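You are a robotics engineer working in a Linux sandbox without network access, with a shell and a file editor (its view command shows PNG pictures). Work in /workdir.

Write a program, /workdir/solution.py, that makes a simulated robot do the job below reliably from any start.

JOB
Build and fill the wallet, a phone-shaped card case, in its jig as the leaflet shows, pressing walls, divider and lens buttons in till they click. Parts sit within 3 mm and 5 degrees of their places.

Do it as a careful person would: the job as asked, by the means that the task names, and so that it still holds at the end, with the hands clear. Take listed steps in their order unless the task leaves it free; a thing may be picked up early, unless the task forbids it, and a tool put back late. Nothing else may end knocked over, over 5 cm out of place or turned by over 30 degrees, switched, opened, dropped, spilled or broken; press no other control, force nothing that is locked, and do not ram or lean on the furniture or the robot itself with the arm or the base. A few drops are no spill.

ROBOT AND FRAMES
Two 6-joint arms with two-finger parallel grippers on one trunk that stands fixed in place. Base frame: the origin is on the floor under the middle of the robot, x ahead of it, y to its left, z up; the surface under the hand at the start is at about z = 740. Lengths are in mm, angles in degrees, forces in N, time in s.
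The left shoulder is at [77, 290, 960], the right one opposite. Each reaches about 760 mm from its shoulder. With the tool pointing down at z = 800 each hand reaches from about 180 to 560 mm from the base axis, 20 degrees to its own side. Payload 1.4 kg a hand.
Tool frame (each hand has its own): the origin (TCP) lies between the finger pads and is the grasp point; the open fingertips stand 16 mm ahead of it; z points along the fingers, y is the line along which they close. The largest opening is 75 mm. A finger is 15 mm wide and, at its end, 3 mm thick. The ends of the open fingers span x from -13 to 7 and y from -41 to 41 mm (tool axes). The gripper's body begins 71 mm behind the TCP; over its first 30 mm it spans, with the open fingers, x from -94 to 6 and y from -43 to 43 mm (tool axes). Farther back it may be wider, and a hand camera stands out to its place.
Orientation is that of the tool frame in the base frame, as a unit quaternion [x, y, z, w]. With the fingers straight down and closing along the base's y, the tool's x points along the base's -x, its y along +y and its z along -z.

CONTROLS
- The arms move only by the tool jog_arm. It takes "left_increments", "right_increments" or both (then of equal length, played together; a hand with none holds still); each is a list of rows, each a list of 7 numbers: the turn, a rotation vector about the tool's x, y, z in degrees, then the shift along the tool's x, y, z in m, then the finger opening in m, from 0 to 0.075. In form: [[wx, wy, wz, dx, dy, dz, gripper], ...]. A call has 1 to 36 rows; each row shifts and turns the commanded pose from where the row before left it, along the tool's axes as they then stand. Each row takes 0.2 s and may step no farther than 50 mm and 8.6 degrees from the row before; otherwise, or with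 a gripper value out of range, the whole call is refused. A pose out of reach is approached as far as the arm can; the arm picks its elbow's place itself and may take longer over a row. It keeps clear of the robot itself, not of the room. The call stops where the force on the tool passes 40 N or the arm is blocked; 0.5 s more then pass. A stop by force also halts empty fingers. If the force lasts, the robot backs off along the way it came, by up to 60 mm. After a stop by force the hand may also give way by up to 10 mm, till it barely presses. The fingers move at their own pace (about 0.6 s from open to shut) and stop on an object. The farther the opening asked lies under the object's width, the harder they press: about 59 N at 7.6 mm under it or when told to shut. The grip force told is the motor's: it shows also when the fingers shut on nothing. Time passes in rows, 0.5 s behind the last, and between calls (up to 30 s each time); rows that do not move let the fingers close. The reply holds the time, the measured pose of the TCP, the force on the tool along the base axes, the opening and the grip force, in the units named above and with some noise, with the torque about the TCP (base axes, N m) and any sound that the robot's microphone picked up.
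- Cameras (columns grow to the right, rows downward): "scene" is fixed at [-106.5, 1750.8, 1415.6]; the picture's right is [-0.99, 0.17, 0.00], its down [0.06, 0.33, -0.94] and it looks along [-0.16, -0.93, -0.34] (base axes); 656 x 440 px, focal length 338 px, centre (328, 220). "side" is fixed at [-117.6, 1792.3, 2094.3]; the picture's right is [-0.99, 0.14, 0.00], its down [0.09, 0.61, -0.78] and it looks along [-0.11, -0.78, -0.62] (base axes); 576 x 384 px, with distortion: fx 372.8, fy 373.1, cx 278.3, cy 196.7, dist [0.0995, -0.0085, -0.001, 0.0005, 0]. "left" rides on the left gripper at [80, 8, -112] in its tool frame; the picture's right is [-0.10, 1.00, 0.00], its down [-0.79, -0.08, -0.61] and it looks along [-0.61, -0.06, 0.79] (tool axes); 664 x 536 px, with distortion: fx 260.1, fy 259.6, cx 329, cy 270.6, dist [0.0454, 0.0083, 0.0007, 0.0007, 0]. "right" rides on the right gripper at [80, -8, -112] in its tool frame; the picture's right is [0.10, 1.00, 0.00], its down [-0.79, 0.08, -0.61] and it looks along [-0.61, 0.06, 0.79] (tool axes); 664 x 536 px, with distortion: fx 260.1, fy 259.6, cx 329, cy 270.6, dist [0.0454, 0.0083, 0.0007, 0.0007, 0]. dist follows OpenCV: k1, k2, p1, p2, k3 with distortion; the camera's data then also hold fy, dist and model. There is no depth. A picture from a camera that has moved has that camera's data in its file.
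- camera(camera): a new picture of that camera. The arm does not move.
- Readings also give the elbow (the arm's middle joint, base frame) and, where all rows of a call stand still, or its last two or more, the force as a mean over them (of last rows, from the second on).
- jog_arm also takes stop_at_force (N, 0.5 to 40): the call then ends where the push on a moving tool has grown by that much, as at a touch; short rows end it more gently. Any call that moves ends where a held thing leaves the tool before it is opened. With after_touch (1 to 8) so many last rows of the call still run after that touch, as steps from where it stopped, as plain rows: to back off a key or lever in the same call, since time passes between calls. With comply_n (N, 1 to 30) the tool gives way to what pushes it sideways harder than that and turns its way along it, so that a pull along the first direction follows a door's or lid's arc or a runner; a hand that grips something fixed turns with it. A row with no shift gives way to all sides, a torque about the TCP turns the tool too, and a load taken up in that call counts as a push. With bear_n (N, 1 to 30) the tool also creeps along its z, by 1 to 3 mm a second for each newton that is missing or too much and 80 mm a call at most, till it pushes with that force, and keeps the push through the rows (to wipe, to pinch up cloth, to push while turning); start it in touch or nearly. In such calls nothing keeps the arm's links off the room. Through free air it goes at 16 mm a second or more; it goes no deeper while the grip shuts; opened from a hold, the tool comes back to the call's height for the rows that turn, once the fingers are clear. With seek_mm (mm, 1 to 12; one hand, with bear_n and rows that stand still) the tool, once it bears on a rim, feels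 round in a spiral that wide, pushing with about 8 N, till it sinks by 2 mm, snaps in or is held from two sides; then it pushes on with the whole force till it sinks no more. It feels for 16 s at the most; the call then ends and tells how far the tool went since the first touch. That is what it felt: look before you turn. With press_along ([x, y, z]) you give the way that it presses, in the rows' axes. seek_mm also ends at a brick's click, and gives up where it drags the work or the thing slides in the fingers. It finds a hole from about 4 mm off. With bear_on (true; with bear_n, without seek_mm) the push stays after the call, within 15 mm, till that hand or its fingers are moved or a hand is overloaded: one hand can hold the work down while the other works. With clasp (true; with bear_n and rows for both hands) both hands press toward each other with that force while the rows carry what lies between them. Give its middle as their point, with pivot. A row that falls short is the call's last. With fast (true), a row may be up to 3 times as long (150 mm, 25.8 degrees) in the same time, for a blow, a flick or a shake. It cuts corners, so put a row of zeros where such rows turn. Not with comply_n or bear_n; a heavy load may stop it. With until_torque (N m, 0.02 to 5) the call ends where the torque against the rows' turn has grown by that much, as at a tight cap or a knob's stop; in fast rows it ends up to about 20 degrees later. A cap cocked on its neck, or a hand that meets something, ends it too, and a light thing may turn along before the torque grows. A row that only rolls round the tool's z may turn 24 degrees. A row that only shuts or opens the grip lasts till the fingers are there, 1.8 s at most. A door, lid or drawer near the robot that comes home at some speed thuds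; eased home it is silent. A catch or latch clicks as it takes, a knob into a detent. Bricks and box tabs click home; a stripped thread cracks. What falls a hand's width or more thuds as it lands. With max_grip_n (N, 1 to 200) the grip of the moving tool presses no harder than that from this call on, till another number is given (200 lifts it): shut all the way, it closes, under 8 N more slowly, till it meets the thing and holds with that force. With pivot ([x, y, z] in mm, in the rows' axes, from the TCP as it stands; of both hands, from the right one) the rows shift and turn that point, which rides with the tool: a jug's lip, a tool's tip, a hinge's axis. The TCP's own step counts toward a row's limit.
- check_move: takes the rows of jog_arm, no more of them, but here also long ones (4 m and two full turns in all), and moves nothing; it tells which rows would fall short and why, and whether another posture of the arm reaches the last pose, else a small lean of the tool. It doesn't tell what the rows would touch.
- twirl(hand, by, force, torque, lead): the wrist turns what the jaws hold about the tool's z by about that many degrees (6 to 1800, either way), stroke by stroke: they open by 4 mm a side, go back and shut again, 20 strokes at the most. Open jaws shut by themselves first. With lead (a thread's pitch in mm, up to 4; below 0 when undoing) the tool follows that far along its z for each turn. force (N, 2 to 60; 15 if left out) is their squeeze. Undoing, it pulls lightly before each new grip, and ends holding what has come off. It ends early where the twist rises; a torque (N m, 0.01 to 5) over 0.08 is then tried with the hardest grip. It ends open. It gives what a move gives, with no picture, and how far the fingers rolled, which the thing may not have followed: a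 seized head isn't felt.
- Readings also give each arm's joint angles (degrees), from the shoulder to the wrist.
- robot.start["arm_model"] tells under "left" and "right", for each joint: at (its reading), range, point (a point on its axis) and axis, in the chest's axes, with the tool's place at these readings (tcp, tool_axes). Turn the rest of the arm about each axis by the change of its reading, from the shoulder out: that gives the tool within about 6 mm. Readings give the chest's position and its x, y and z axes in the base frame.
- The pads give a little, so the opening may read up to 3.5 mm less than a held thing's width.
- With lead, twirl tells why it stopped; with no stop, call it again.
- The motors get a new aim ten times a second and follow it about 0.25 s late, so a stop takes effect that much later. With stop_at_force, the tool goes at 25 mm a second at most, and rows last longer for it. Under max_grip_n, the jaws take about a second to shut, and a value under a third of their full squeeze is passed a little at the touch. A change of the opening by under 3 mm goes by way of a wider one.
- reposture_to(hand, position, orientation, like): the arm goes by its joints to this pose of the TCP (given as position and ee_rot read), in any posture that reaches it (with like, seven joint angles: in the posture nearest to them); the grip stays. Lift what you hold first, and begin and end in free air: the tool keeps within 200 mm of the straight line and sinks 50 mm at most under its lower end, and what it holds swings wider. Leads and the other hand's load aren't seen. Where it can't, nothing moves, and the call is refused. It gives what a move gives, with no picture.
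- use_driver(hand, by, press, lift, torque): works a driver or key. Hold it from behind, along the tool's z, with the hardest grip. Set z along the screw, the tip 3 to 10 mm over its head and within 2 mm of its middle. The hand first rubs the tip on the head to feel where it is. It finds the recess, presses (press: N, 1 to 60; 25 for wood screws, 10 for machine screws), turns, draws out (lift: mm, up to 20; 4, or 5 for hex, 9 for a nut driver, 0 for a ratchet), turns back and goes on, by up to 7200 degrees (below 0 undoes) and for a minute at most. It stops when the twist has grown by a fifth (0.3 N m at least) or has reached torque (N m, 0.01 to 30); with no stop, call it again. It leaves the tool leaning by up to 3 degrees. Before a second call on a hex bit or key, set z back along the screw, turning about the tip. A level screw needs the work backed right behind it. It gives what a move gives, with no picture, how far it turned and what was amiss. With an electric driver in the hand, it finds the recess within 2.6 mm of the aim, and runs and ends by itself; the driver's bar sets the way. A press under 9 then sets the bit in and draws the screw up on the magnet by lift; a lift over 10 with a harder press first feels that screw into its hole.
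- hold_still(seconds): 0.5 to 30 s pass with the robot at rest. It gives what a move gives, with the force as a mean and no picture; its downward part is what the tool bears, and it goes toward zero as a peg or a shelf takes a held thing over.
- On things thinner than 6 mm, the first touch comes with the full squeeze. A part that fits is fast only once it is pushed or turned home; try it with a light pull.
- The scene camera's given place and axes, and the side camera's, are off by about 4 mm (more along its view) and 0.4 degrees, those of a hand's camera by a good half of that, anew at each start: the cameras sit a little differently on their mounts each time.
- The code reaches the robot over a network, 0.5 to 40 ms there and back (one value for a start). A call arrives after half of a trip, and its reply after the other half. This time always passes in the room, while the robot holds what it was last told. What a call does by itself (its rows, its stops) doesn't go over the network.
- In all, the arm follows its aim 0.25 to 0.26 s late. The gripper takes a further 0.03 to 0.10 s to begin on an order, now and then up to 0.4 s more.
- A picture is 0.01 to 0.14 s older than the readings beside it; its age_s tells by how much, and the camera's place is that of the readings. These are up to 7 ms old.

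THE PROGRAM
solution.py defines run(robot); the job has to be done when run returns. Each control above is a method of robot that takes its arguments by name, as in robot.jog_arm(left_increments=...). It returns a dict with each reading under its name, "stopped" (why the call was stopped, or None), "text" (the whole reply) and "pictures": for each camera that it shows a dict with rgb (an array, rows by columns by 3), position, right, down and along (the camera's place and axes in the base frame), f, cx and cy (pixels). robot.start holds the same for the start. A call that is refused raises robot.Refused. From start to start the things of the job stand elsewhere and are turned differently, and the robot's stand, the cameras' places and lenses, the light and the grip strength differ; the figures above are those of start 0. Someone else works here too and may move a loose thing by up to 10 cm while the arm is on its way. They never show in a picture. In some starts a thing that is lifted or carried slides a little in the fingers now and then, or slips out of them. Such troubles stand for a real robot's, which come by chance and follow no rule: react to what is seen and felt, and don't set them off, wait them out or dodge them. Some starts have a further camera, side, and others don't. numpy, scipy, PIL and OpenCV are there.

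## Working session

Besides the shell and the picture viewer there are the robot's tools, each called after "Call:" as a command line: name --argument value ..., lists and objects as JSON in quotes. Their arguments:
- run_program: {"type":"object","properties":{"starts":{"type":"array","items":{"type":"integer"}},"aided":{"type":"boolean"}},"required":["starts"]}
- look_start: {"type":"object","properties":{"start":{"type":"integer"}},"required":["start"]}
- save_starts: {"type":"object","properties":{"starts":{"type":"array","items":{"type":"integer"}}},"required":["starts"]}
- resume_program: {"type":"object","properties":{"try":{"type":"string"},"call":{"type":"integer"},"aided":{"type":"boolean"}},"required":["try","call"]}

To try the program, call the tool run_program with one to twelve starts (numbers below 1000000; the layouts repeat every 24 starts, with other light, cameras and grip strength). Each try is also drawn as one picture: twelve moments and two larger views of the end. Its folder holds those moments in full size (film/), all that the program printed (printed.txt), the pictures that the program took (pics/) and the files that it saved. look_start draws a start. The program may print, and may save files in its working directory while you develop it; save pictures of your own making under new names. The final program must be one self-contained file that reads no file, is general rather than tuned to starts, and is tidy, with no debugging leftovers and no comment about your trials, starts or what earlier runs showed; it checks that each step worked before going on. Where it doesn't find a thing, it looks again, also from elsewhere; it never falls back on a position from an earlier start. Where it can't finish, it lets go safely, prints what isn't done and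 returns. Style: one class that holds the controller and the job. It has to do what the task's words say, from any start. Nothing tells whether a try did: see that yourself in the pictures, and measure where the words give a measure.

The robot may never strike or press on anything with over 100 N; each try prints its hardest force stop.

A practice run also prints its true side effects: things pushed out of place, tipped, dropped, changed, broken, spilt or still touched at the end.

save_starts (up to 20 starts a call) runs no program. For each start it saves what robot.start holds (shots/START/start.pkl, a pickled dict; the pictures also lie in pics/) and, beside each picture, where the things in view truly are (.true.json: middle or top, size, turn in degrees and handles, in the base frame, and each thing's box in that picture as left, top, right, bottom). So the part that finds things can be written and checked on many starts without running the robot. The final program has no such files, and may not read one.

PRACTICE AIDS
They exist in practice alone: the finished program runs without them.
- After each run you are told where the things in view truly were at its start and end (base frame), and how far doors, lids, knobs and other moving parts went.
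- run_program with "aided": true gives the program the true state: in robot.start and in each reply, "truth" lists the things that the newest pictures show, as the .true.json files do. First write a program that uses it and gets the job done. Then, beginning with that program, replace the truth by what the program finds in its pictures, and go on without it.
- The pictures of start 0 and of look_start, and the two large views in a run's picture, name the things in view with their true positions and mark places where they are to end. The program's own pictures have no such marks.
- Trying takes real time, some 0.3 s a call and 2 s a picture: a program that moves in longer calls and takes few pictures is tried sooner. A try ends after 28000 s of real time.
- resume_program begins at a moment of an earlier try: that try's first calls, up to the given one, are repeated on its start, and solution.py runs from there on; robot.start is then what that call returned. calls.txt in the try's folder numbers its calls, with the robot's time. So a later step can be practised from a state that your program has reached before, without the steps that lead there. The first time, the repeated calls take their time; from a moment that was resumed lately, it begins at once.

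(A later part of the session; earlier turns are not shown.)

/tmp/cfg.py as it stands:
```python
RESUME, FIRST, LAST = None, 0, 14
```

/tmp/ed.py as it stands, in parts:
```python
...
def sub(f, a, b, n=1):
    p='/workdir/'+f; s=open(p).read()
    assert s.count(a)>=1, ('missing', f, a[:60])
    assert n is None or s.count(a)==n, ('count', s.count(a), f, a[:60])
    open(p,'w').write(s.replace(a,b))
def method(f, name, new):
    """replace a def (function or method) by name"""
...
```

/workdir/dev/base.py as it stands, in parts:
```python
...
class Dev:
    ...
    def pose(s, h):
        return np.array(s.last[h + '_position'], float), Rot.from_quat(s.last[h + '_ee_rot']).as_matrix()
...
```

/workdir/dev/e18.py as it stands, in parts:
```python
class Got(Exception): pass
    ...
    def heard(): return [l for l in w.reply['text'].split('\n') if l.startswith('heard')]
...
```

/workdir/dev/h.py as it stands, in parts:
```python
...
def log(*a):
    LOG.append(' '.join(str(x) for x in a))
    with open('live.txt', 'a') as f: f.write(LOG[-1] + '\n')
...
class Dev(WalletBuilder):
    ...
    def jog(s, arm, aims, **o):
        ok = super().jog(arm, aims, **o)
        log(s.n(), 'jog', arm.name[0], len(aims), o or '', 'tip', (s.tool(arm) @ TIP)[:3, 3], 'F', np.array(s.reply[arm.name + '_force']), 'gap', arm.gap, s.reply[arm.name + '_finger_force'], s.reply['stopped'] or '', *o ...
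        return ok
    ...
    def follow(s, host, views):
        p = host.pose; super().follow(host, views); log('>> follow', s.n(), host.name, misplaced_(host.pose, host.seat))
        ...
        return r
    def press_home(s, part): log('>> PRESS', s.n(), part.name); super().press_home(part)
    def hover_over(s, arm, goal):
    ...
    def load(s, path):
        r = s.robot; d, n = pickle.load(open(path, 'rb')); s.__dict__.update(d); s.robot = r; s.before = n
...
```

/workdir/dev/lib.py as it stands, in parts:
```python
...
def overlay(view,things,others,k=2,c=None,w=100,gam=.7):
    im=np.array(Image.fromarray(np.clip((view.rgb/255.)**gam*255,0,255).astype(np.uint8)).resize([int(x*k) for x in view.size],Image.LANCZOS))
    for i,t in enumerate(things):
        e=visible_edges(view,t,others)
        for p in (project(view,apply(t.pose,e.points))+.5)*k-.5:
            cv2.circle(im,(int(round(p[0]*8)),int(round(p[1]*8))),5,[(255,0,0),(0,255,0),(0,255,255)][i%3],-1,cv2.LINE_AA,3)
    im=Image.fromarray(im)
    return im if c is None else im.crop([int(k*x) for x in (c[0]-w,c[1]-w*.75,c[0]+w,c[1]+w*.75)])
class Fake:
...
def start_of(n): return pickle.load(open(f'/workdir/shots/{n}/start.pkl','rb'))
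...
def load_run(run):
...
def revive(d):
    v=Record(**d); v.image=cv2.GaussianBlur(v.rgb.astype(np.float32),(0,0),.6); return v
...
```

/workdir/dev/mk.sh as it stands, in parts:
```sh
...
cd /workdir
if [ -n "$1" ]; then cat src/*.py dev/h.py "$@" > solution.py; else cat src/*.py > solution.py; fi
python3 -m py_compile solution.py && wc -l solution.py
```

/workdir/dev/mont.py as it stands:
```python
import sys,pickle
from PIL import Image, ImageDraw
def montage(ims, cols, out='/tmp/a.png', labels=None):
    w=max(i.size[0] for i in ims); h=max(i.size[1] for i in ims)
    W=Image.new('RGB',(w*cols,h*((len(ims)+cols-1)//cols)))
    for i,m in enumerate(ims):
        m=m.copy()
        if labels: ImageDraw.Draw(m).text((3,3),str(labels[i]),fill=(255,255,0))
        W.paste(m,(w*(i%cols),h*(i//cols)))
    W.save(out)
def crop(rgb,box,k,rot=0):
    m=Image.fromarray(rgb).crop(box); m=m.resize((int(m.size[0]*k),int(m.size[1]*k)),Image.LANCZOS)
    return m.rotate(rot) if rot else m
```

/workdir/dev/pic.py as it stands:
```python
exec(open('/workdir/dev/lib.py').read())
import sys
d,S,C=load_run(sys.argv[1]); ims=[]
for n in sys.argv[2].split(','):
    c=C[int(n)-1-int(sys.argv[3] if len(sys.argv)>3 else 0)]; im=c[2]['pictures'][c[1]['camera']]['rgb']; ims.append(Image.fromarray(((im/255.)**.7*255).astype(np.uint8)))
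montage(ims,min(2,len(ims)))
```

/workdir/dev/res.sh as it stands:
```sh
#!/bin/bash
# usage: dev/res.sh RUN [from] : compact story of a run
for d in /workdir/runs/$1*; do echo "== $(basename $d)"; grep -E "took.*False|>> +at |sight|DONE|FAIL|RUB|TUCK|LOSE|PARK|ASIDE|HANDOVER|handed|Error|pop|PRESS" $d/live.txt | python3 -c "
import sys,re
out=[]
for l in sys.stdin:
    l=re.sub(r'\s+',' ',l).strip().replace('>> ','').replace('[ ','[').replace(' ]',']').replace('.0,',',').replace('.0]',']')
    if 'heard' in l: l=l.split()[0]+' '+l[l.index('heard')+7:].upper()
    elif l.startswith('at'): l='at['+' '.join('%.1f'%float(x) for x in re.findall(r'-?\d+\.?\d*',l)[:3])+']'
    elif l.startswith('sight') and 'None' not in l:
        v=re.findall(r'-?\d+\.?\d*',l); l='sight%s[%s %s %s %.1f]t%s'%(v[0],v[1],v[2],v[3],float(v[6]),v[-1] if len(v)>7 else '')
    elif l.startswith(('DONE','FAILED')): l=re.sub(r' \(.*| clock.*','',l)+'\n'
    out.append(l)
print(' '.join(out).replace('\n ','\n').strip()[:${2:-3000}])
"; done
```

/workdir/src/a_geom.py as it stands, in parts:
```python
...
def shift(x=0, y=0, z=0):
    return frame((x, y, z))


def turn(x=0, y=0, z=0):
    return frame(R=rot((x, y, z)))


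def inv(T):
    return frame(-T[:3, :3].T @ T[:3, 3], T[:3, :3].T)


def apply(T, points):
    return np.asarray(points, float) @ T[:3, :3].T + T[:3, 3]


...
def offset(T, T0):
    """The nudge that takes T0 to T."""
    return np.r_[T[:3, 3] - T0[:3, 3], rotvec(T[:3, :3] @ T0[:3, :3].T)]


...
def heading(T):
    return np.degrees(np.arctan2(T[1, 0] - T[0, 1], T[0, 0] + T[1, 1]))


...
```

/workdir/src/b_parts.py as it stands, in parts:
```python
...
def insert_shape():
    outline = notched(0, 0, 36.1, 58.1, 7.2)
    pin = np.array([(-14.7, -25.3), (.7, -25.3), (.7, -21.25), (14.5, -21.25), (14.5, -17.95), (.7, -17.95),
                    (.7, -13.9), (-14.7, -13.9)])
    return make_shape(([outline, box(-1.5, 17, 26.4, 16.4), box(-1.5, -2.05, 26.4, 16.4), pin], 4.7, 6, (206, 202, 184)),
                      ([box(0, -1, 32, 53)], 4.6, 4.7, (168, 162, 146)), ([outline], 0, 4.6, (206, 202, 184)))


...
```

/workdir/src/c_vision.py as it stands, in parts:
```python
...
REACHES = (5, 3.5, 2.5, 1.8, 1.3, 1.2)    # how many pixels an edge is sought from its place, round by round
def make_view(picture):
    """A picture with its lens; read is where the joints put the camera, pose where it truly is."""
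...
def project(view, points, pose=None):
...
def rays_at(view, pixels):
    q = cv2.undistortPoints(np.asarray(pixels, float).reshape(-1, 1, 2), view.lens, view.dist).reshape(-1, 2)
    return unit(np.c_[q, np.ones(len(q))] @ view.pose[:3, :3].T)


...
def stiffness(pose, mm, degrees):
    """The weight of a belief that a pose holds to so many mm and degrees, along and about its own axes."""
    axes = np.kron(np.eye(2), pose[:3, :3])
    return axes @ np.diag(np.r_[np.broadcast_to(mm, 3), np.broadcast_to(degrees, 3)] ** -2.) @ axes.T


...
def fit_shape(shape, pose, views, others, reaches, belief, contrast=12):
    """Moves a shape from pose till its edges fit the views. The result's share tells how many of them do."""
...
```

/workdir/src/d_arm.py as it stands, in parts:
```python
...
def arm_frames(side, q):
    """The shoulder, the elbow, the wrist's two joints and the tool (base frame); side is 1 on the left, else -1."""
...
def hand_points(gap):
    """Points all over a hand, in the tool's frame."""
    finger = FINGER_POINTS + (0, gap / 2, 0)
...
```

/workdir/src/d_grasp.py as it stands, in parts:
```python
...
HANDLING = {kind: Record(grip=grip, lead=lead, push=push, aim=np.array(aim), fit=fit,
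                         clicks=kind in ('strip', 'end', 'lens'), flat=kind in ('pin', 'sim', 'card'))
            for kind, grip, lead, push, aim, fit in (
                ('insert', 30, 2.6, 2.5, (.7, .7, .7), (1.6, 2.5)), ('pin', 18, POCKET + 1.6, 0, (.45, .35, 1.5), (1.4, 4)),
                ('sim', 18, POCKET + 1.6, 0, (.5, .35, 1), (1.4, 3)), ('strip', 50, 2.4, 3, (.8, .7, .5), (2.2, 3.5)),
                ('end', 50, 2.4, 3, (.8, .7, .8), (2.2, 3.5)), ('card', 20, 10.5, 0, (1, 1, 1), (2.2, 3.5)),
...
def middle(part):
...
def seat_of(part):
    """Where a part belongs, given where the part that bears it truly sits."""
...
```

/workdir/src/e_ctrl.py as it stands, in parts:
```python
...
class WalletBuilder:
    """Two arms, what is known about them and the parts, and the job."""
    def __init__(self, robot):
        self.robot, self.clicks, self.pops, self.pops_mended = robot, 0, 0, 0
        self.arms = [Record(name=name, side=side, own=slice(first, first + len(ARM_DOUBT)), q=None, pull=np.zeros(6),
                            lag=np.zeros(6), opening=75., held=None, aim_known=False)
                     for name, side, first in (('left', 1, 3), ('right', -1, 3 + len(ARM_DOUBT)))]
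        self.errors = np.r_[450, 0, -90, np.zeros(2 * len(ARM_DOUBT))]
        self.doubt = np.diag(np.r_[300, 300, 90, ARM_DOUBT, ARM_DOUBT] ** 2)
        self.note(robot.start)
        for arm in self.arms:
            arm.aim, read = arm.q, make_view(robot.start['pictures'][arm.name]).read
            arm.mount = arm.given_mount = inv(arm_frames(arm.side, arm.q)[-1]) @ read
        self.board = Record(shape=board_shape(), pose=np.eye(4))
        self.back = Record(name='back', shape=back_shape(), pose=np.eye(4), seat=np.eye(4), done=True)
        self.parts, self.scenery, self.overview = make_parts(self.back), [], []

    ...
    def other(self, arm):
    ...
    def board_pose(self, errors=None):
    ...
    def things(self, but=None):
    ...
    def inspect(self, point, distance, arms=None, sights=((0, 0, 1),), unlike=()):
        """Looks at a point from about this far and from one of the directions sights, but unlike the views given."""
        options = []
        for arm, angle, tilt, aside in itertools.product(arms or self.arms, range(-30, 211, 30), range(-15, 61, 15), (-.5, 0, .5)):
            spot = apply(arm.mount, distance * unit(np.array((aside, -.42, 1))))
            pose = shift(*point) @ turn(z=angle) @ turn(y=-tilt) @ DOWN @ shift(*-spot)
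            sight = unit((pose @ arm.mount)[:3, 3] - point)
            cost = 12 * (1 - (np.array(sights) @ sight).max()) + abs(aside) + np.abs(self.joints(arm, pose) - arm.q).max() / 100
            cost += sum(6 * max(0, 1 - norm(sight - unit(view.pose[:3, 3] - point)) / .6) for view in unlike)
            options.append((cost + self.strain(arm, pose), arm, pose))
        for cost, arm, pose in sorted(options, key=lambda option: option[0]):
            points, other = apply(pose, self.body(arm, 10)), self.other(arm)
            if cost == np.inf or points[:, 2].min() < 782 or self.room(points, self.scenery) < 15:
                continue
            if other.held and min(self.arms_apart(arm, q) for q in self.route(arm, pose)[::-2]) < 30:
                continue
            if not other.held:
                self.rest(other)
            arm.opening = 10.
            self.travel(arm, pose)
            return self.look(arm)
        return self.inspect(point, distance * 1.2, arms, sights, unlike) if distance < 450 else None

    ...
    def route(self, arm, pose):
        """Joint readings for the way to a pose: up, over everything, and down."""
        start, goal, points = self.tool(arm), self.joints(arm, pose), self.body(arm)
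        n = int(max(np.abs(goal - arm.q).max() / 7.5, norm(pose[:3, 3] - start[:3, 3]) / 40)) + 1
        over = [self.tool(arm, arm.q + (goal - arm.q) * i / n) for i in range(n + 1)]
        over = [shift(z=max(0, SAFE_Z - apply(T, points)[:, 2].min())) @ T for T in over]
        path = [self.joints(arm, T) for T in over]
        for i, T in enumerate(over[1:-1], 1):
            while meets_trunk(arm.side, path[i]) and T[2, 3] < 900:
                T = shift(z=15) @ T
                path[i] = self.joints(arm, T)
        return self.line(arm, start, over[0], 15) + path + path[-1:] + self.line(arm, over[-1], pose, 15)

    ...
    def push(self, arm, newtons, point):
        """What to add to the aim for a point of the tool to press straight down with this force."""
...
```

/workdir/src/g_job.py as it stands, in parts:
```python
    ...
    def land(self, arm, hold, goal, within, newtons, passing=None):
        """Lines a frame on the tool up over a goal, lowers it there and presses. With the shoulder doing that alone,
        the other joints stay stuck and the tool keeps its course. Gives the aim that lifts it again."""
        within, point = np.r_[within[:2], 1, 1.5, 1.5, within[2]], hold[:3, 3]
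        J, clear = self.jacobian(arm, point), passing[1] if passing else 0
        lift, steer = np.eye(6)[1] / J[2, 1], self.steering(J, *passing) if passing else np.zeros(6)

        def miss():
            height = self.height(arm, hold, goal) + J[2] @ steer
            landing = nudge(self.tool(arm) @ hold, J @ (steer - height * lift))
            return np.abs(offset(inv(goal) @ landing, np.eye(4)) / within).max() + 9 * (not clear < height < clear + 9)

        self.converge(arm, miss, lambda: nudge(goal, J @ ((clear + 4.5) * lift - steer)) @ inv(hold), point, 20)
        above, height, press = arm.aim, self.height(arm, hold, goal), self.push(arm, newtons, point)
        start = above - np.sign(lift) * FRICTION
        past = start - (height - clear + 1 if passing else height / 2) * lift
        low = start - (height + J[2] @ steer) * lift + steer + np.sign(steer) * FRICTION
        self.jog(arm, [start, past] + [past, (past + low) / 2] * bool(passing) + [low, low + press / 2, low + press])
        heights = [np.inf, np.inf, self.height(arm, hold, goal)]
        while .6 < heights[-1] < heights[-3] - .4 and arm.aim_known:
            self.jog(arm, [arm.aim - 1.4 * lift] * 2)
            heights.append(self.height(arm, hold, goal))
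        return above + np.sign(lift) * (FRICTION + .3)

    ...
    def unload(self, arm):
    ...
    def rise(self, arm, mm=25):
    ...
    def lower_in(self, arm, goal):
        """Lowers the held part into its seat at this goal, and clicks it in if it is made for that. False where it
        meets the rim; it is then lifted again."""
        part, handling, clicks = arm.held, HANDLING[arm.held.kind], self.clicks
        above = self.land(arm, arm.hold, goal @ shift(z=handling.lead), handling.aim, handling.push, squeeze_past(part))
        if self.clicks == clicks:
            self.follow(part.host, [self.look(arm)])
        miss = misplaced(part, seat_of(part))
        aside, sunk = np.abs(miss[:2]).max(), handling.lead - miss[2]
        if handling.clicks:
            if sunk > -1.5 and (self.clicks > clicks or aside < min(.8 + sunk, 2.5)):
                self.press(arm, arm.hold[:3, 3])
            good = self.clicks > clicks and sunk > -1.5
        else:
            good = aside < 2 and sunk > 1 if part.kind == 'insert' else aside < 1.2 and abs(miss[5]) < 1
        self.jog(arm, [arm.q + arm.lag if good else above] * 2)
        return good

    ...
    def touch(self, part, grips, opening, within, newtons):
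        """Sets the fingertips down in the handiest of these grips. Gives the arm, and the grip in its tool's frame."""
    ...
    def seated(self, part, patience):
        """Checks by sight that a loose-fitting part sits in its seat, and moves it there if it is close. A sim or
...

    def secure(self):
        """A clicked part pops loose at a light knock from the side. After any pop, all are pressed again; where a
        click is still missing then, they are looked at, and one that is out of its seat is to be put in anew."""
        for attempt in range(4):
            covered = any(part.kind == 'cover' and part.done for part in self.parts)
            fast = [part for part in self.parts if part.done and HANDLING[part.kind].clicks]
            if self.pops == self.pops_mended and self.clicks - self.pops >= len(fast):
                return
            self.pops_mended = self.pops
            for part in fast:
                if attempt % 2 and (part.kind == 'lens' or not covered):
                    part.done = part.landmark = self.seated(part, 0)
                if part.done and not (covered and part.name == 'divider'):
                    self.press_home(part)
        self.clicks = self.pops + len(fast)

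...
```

View /tmp/a.png

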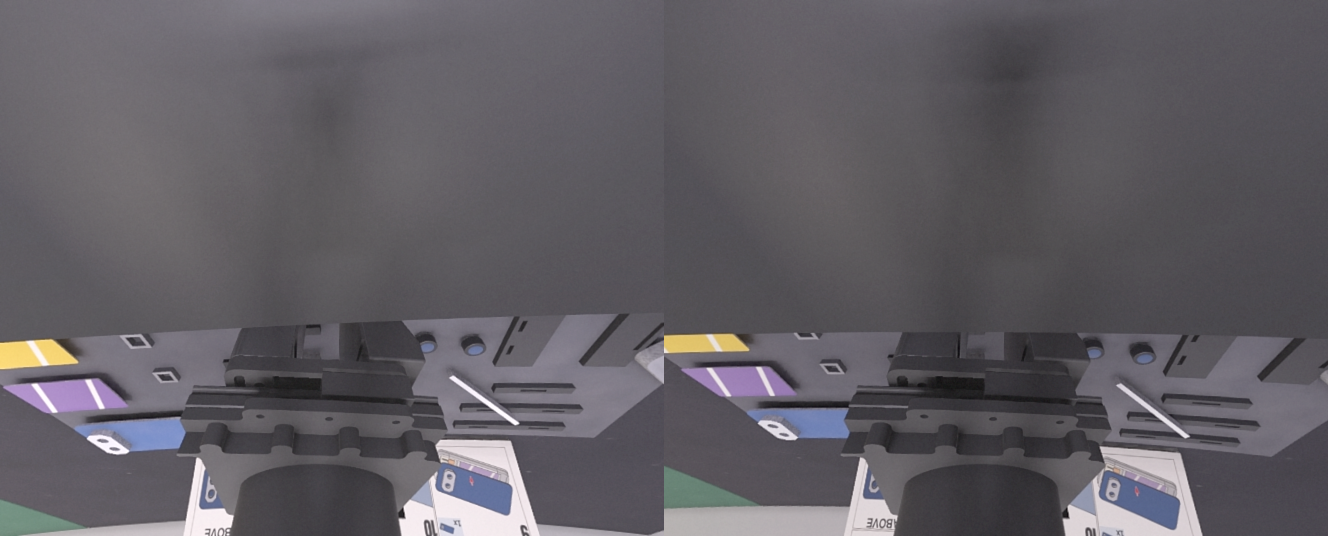

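```bash
cd /workdir && cat > /tmp/t.py <<'EOF'
exec(open('/workdir/dev/lib.py').read())
d,S,C=load_run('029_start5')
for n in (206,218,201,208): print(n, np.round(C[n-1][2]['pictures'][C[n-1][1]['camera']]['position'])) if C[n-1][0]=='camera' else 0
ims=[]
for s,c in ((0,'scene'),(0,'side'),(5,'scene'),(9,'scene')):
    st=start_of(s); v=make_view(st['pictures'][c]); p=project(v,np.array([100.,0,900]))
    im=np.array(Image.fromarray(v.rgb).resize([int(x*4) for x in v.size],Image.LANCZOS))
    for x in (0,50,100,150,200):
        for z in (750,800,850,900,950,1000):
            q=project(v,np.array([x,0.,z]))*4+1.5; cv2.circle(im,(int(q[0]),int(q[1])),2,(255,0,0),-1)
    ims.append(Image.fromarray(im).crop([int(4*x) for x in (p[0]-70,p[1]-60,p[0]+70,p[1]+60)]))
montage(ims[:2],2)
EOF
python3 /tmp/t.py
```

```text
206 [127. -16. 897.]
218 [129. -10. 893.]
208 [ 209.   30. 1006.]
```

View /tmp/a.png

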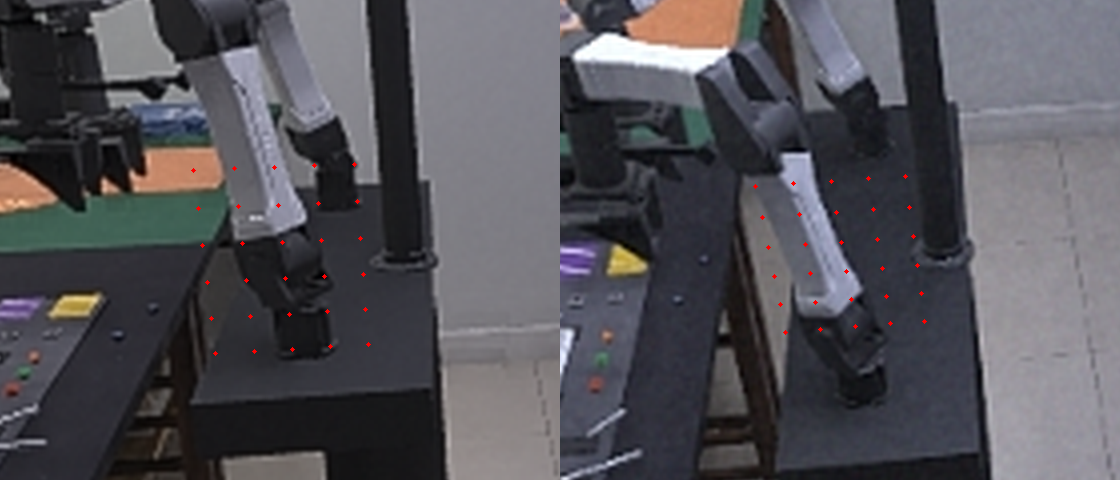

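```bash
cd /workdir && cat > /tmp/t.py <<'EOF'
exec(open('/workdir/dev/lib.py').read())
st=start_of(0)
def tri(ps):
    A=np.zeros((3,3)); b=np.zeros(3)
    for c,q in zip(('scene','side'),ps):
        v=make_view(st['pictures'][c]); p=project(v,np.array([100.,0,900])); px=(np.array([int(4*(p[0]-70)),int(4*(p[1]-60))])+q-1.5)/4
        r=rays_at(v,[px])[0]; M=np.eye(3)-np.outer(r,r); A+=M; b+=M@v.pose[:3,3]
    return np.linalg.solve(A,b)
print(tri([(190,403),(776-560,471)]), tri([(436,388),(985-560,452)]), tri([(428,182),(957-560,103)]))
EOF
python3 /tmp/t.py
```

```text
[164.31 413.44 854.35] [-85.37 417.45 855.7 ] [ -79.07 -451.91  858.63]
```

```bash
cd /workdir
cat > dev/cases.py <<'EOF'
exec(open('/workdir/dev/lib.py').read())
def case(f):
    vs,i,poses,back,done,t,m=pickle.load(open(f,'rb'))
    w=WalletBuilder(Fake(start_of(3))); w.back.pose=back
    for p,T,d in zip(w.parts,poses,done): p.pose,p.done=T,d
    return w,w.parts[i],[revive(v) for v in vs],t,m
CASES=sorted(glob.glob('/workdir/runs/*/case_*.pkl'),key=lambda f:(f.split('/')[-2],int(f.split('_')[-1][:-4])))
EOF
cat > /tmp/t.py <<'EOF'
exec(open('/workdir/dev/cases.py').read())
ims=[]
for f in CASES:
    w,p,vs,t,m=case(f); print(f[-24:],p.name,m,t)
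    if f.endswith(('5/case_153.pkl','7/case_205.pkl','7/case_258.pkl')):
        for v in vs: ims.append(overlay(v,[p,p.host],w.things(),k=7,c=project(v,middle(p)),w=32,gam=.9))
montage([ims[i] for i in (0,2,4,1,3,5)],3)
EOF
python3 /tmp/t.py
```

```text
/029_start5/case_116.pkl red sim [ 0.44 -0.4   0.11 -0.21 -0.25  0.3 ] ([391.0, -97.0, 756.0], -90.0, 0)
/029_start5/case_153.pkl green sim [ 0.61  0.23  0.17  0.19 -0.4   2.54] ([372.0, -97.0, 756.0], -90.0, 0)
/029_start5/case_198.pkl eject pin [-0.33 -0.09 -0.1   0.1   0.38 -0.46] ([354.0, -97.0, 757.0], -90.0, 0)
/029_start7/case_165.pkl red sim [-0.08 -0.42  0.08 -0.19  0.17  0.04] ([491.0, -98.0, 756.0], -90.0, 0)
/029_start7/case_205.pkl green sim [-1.08 -0.03  0.24  0.1   0.37  2.7 ] ([472.0, -97.0, 757.0], -90.0, 3)
/029_start7/case_222.pkl green sim [-0.77 -0.53  0.    0.13  0.13 -0.08] ([472.0, -96.0, 756.0], -90.0, 0)
/029_start7/case_233.pkl green sim [-0.52 -0.37  0.05 -0.13  0.19  0.06] ([472.0, -96.0, 756.0], -90.0, 0)
/029_start7/case_258.pkl eject pin [-0.41  0.91  0.04  0.24 -0.16 -0.96] ([455.0, -97.0, 757.0], -90.0, 9)
/029_start7/case_271.pkl eject pin [-0.23 -0.63 -0.25 -0.11  0.11  0.95] ([454.0, -98.0, 757.0], -90.0, 0)
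```

View /tmp/a.png

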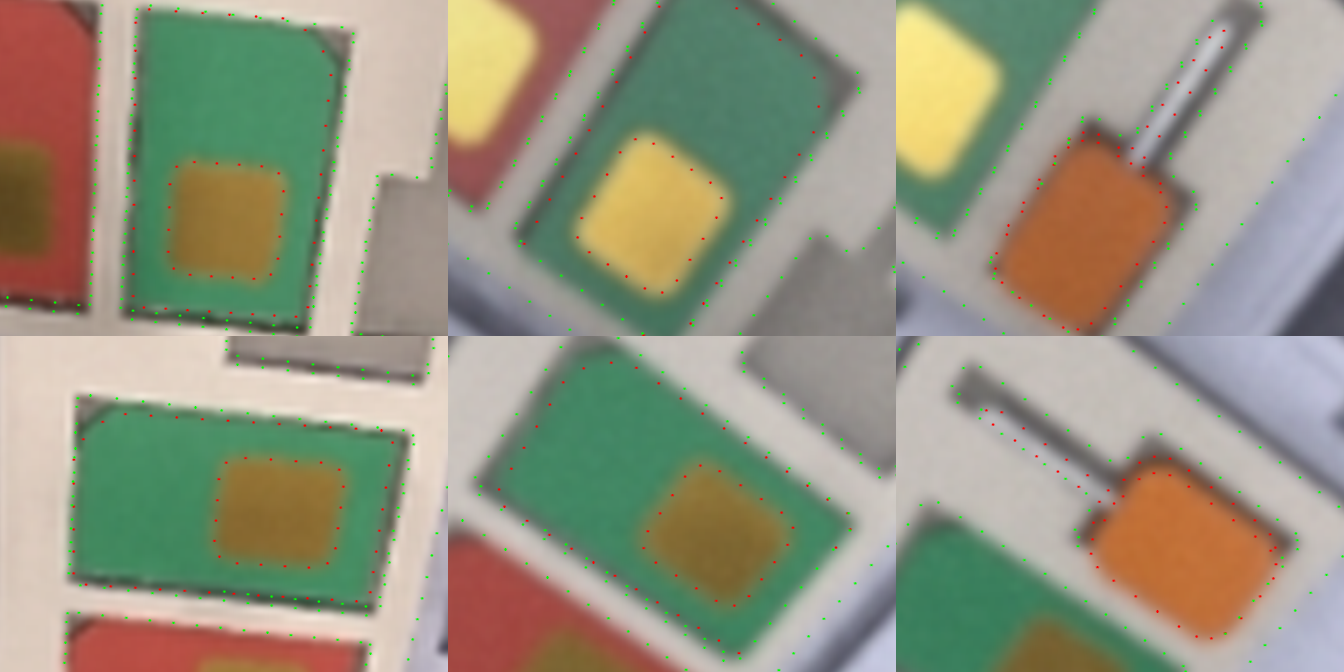

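```bash
cd /workdir && sed -i 's/4.6, 4.7, (168, 162, 146))/4.6, 4.7, (90, 86, 78))/' src/b_parts.py && cat > /tmp/t.py <<'EOF'
exec(open('/workdir/dev/cases.py').read())
for f in CASES:
    w,p,vs,t,m=case(f); out=[]
    p.pose=seat_of(p)@shift(*m[:2]); w.follow(p.host,vs)
    for free in (((2,2,.3),(1,1,3)),((2,2,2),(10,10,3))):
        seeds=[seat_of(p)@shift(x,y) for x,y in ((0,0),(1,1),(-1,1),(1,-1),(-1,-1))]
        fit=max((fit_shape(p.shape,s,vs,w.things(p),REACHES,stiffness(s,*free)) for s in seeds),key=lambda f:f.share*f.count**.25)
        out.append('%s %.2f'%(offset(inv(seat_of(p))@fit.pose,np.eye(4)).round(1),fit.share))
    print(f[-14:-4],p.name[:3],'t',t[2],*out)
EOF
python3 /tmp/t.py
```

```text
5/case_116 red t 0 [ 0.5 -0.4  0.1 -0.1 -0.1  0. ] 0.92 [ 0.5 -0.5  0.3 -0.4 -0.5 -0. ] 0.93
5/case_153 gre t 0 [ 0.6 -0.2  0.1 -0.2 -0.1 -1.1] 0.72 [ 0.6 -0.2  0.4 -3.  -0.6 -0.3] 0.75
5/case_198 eje t 0 [-0.3 -0.3 -0.2 -0.3  0.3  0.4] 0.76 [-0.4 -0.5 -0.3 -5.1  1.2  1. ] 0.82
7/case_165 red t 0 [-0.2 -0.6  0.  -0.4 -0.2 -0.5] 0.72 [-0.4 -0.7 -0.4  2.3 -2.4 -0.5] 0.75
7/case_205 gre t 3 [-0.9 -0.5  0.3 -0.1  0.4 -0.4] 0.72 [-0.7 -0.4  0.9  3.5  1.9 -0.4] 0.79
7/case_222 gre t 0 [-0.8 -0.6 -0.1  0.1  0.1  0. ] 0.75 [-0.8 -0.5 -0.4  0.2  2.6  0.2] 0.80
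7/case_233 gre t 0 [-0.5 -0.5  0.  -0.3  0.  -0.3] 0.79 [-0.6 -0.5 -0.  -2.  -0.1 -0.3] 0.79
7/case_258 eje t 9 [-0.4  0.9 -0.   0.2 -0.1 -0.8] 0.76 [-0.4  1.   0.1  4.7 -0.9 -0.7] 0.78
7/case_271 eje t 0 [-0.1 -0.6 -0.2 -0.1  0.1  0.9] 0.60 [-0.2 -0.7 -0.9 -0.7 -1.7  1. ] 0.67
```

```bash
cd /workdir && cat > /tmp/p.py <<'EOF'
exec(open('/workdir/dev/ed.py').read())
G='src/g_job.py'
method('src/d_arm.py', 'meets_trunk', '''
def in_trunk(points):
    """Whether any of these points (base frame) lies in the slab that the arms stand on."""
    return ((points[:, 0] < 165) & (points[:, 2] < 856)).any()


def meets_trunk(side, q):
    """Whether the hand meets the robot itself at these joint angles, or its camera can't see past that."""
    points = np.vstack([hand_points(40), np.linspace((80, 0, -112), (40, 0, 20), 12)])
    return in_trunk(apply(arm_frames(side, q)[-1], points)) or q[1] < -30 or -side * q[0] > 80
''')
sub('src/e_ctrl.py', """                continue
            if other.held and min(""", """                continue
            if in_trunk(apply(self.board_pose(), np.linspace((pose @ arm.mount)[:3, 3], point - (0, 30, 0), 20))):
                continue
            if other.held and min(""")
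sub(G, "(clear + 4.5) * lift", "(clear + 6) * lift")
sub(G, "clear < height < clear + 9", "clear + 1 < height < clear + 11")
method(G, 'press', '''
    def press(self, arm, point, clicks):
        """Pushes harder with a point of the tool, by up to 6 N, till more than so many clicks have been heard."""
        for _ in range(3):
            if self.clicks == clicks:
                self.jog(arm, [arm.aim + self.push(arm, 2, point)] * 2)
''')
sub(G, """            if sunk > -1.5 and (self.clicks > clicks or aside < min(.8 + sunk, 2.5)):
                self.press(arm, arm.hold[:3, 3])""", """            if aside < min(.8 + sunk, 2.5):
                self.press(arm, arm.hold[:3, 3], clicks)""")
sub(G, "aside < 2 and sunk > 1 if", "aside < 2 and sunk > 1.4 if")
method(G, 'press_home', '''
    def press_home(self, part, firmly):
        """Presses on a part that should be clicked in; on the cover, where that lies over it."""
        covers = [other for other in self.parts if other.kind == 'cover' and other.done and part.kind != 'lens']
        top = np.r_[part.pose[:2, 3], apply(covers[0].pose, (0, 0, 4))[2] if covers else part.pose[2, 3] + part.shape.hi[2]]
        turns, clicks = range(0, 360, 45 if covers or part.kind == 'lens' else 180), self.clicks
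        arm, tips = self.touch(part, [shift(*top) @ turn(z=heading(part.pose) + angle) for angle in turns], 0., (2, 1, 5), 2)
        if firmly:
            self.press(arm, tips[:3, 3], clicks)
        self.unload(arm)
        self.rise(arm)
''')
method(G, 'secure', '''
    def secure(self):
        """A clicked part pops loose at a light knock from the side. For each pop, the parts are pressed till one clicks
        again; where none does, they are looked at, and one that is out of its seat is to be put in anew."""
        covered = any(part.kind == 'cover' and part.done for part in self.parts)
        fast = [part for part in self.parts if part.done and HANDLING[part.kind].clicks]
        for attempt, part in itertools.product(range(5), sorted(fast[::-1], key=lambda part: part.kind == 'lens')):
            if self.clicks - self.pops >= sum(other.done for other in fast):
                return
            if attempt == 2 and (part.kind == 'lens' or not covered):
                part.done = part.landmark = self.seated(part, 0)
            elif part.done and not (covered and part.name == 'divider'):
                self.press_home(part, attempt % 2)
''')
sub('src/e_ctrl.py', "self.robot, self.clicks, self.pops, self.pops_mended = robot, 0, 0, 0", "self.robot, self.clicks, self.pops = robot, 0, 0")
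sub('dev/h.py', "def press_home(s, part): log('>> PRESS', s.n(), part.name); super().press_home(part)", "def press_home(s, part, *a): log('>> PRESS', s.n(), part.name); super().press_home(part, *a)")
sub('dev/res.sh', "|pop|", "|pop|snap|")
EOF
python3 /tmp/p.py && dev/mk.sh dev/full.py /tmp/cfg.py; cat dev/planall.py dev/truthy.py
```

```text
2057 solution.py
import sys
exec(open('/workdir/dev/truthy.py').read())
for n in eval(sys.argv[1]):
    w=world(n); out=[]; t0=time.time()
    for p in w.parts:
        if p.pose is not None:
            s=''
            for k in range(4):
                way=w.plan_to_seat(p); b=p if way.cost==np.inf else (way.take.blockers+way.put.blockers+[None])[0]
                if b is None: s+='%s%s%.0f'%(way.arm.name[0],'H' if way.second else '',way.cost); break
                pk=w.plan_parking(b); s+='(%d:%.0f)'%([x is b for x in w.parts].index(True),pk.cost)
                if pk.cost==np.inf: break
                b.pose,b.on_stand=pk.put.goal,False
            out.append(s)
        else: out.append('?')
        p.pose,p.done,p.on_stand=p.seat,True,False
    print(n,w.errors[:2].astype(int),' '.join(out),'%.0fs'%(time.time()-t0),flush=True)
exec(open('/workdir/dev/lib.py').read())
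NAMES={'divider':'divider','far long wall':'long wall','near long wall':'long wall','grey end wall':'grey end','white end wall':'white end','far lens':'lens','near lens':'lens'}
def world(n):
    S=start_of(n); w=WalletBuilder(Fake(S)); T=truth_of(n)
    b=[t for t in T if 'board' in t['name']][0]; w.errors[:3]=*b['centre'][:2],b['yaw']; used=[]
    for p in w.parts:
        if p.name not in NAMES: continue
        ts=[t for t in T if NAMES[p.name] in t['name'] and not any(t is u for u in used)]
        if not ts: continue
        t=ts[0]; used.append(t); c=apply(inv(w.board_pose()),t['centre']); mid=(p.shape.lo+p.shape.hi)/2
        yaw=t['yaw']+90+(90 if t['size'][1]>t['size'][0] else 0)+(180 if 'grey' in p.name else 0)
        att=turn(x=90) if t['tilt']>55 else np.eye(4)
        p.pose=resting(p.shape,shift(*c)@turn(z=yaw)@att@shift(*-mid),[x for x in w.things(p) if getattr(x,'on_stand',True)],(0 if p.kind=='strip' else .5,.5)); p.truth=t
    return w
```

```bash
cd /workdir && ls && wc -l src/*.py dev/*.py && cat /tmp/cfg.py && cat dev/mk.sh dev/full.py
```

```text
__pycache__
cases
dev
k0.pkl
k_insert.pkl
pics
runs
shots
solution.py
src
start0
   187 src/a_geom.py
   110 src/b_parts.py
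   191 src/c_vision.py
   159 src/c_wsearch.py
   137 src/d_arm.py
   128 src/d_grasp.py
   339 src/e_ctrl.py
   105 src/f_find.py
   167 src/f_plan.py
   402 src/g_job.py
    10 dev/aims.py
    69 dev/ba.py
    47 dev/base.py
     7 dev/cases.py
    15 dev/det.py
    17 dev/det2.py
    13 dev/detshow.py
    19 dev/e1.py
    21 dev/e10.py
    49 dev/e11.py
    18 dev/e12.py
    33 dev/e13.py
    23 dev/e14.py
    19 dev/e15.py
    25 dev/e16.py
    30 dev/e17.py
    27 dev/e18.py
    21 dev/e2.py
    33 dev/e3.py
    15 dev/e4.py
    16 dev/e5.py
    29 dev/e6.py
    20 dev/e7.py
    40 dev/e8.py
    13 dev/e9.py
    18 dev/ed.py
    35 dev/fitparts.py
    48 dev/fitparts2.py
    10 dev/fits.py
     5 dev/full.py
    32 dev/geo0.py
    15 dev/geo1.py
   126 dev/h.py
    13 dev/jt.py
    34 dev/kin.py
    57 dev/lib.py
    13 dev/mont.py
     6 dev/pic.py
    17 dev/planall.py
     5 dev/sheet.py
    13 dev/trk.py
    14 dev/truthy.py
   190 dev/vis.py
  3205 total
RESUME, FIRST, LAST = None, 0, 14
#!/bin/bash
# usage: dev/mk.sh [experiment.py]
cd /workdir
if [ -n "$1" ]; then cat src/*.py dev/h.py "$@" > solution.py; else cat src/*.py > solution.py; fi
python3 -m py_compile solution.py && wc -l solution.py
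def experiment(robot):
    if not RESUME: return Dev(robot).work()
    w = resumed(robot, RESUME)
    for part in w.parts[FIRST:LAST]:
        if not w.install(part): log('>> FAILED', part.name); break
```

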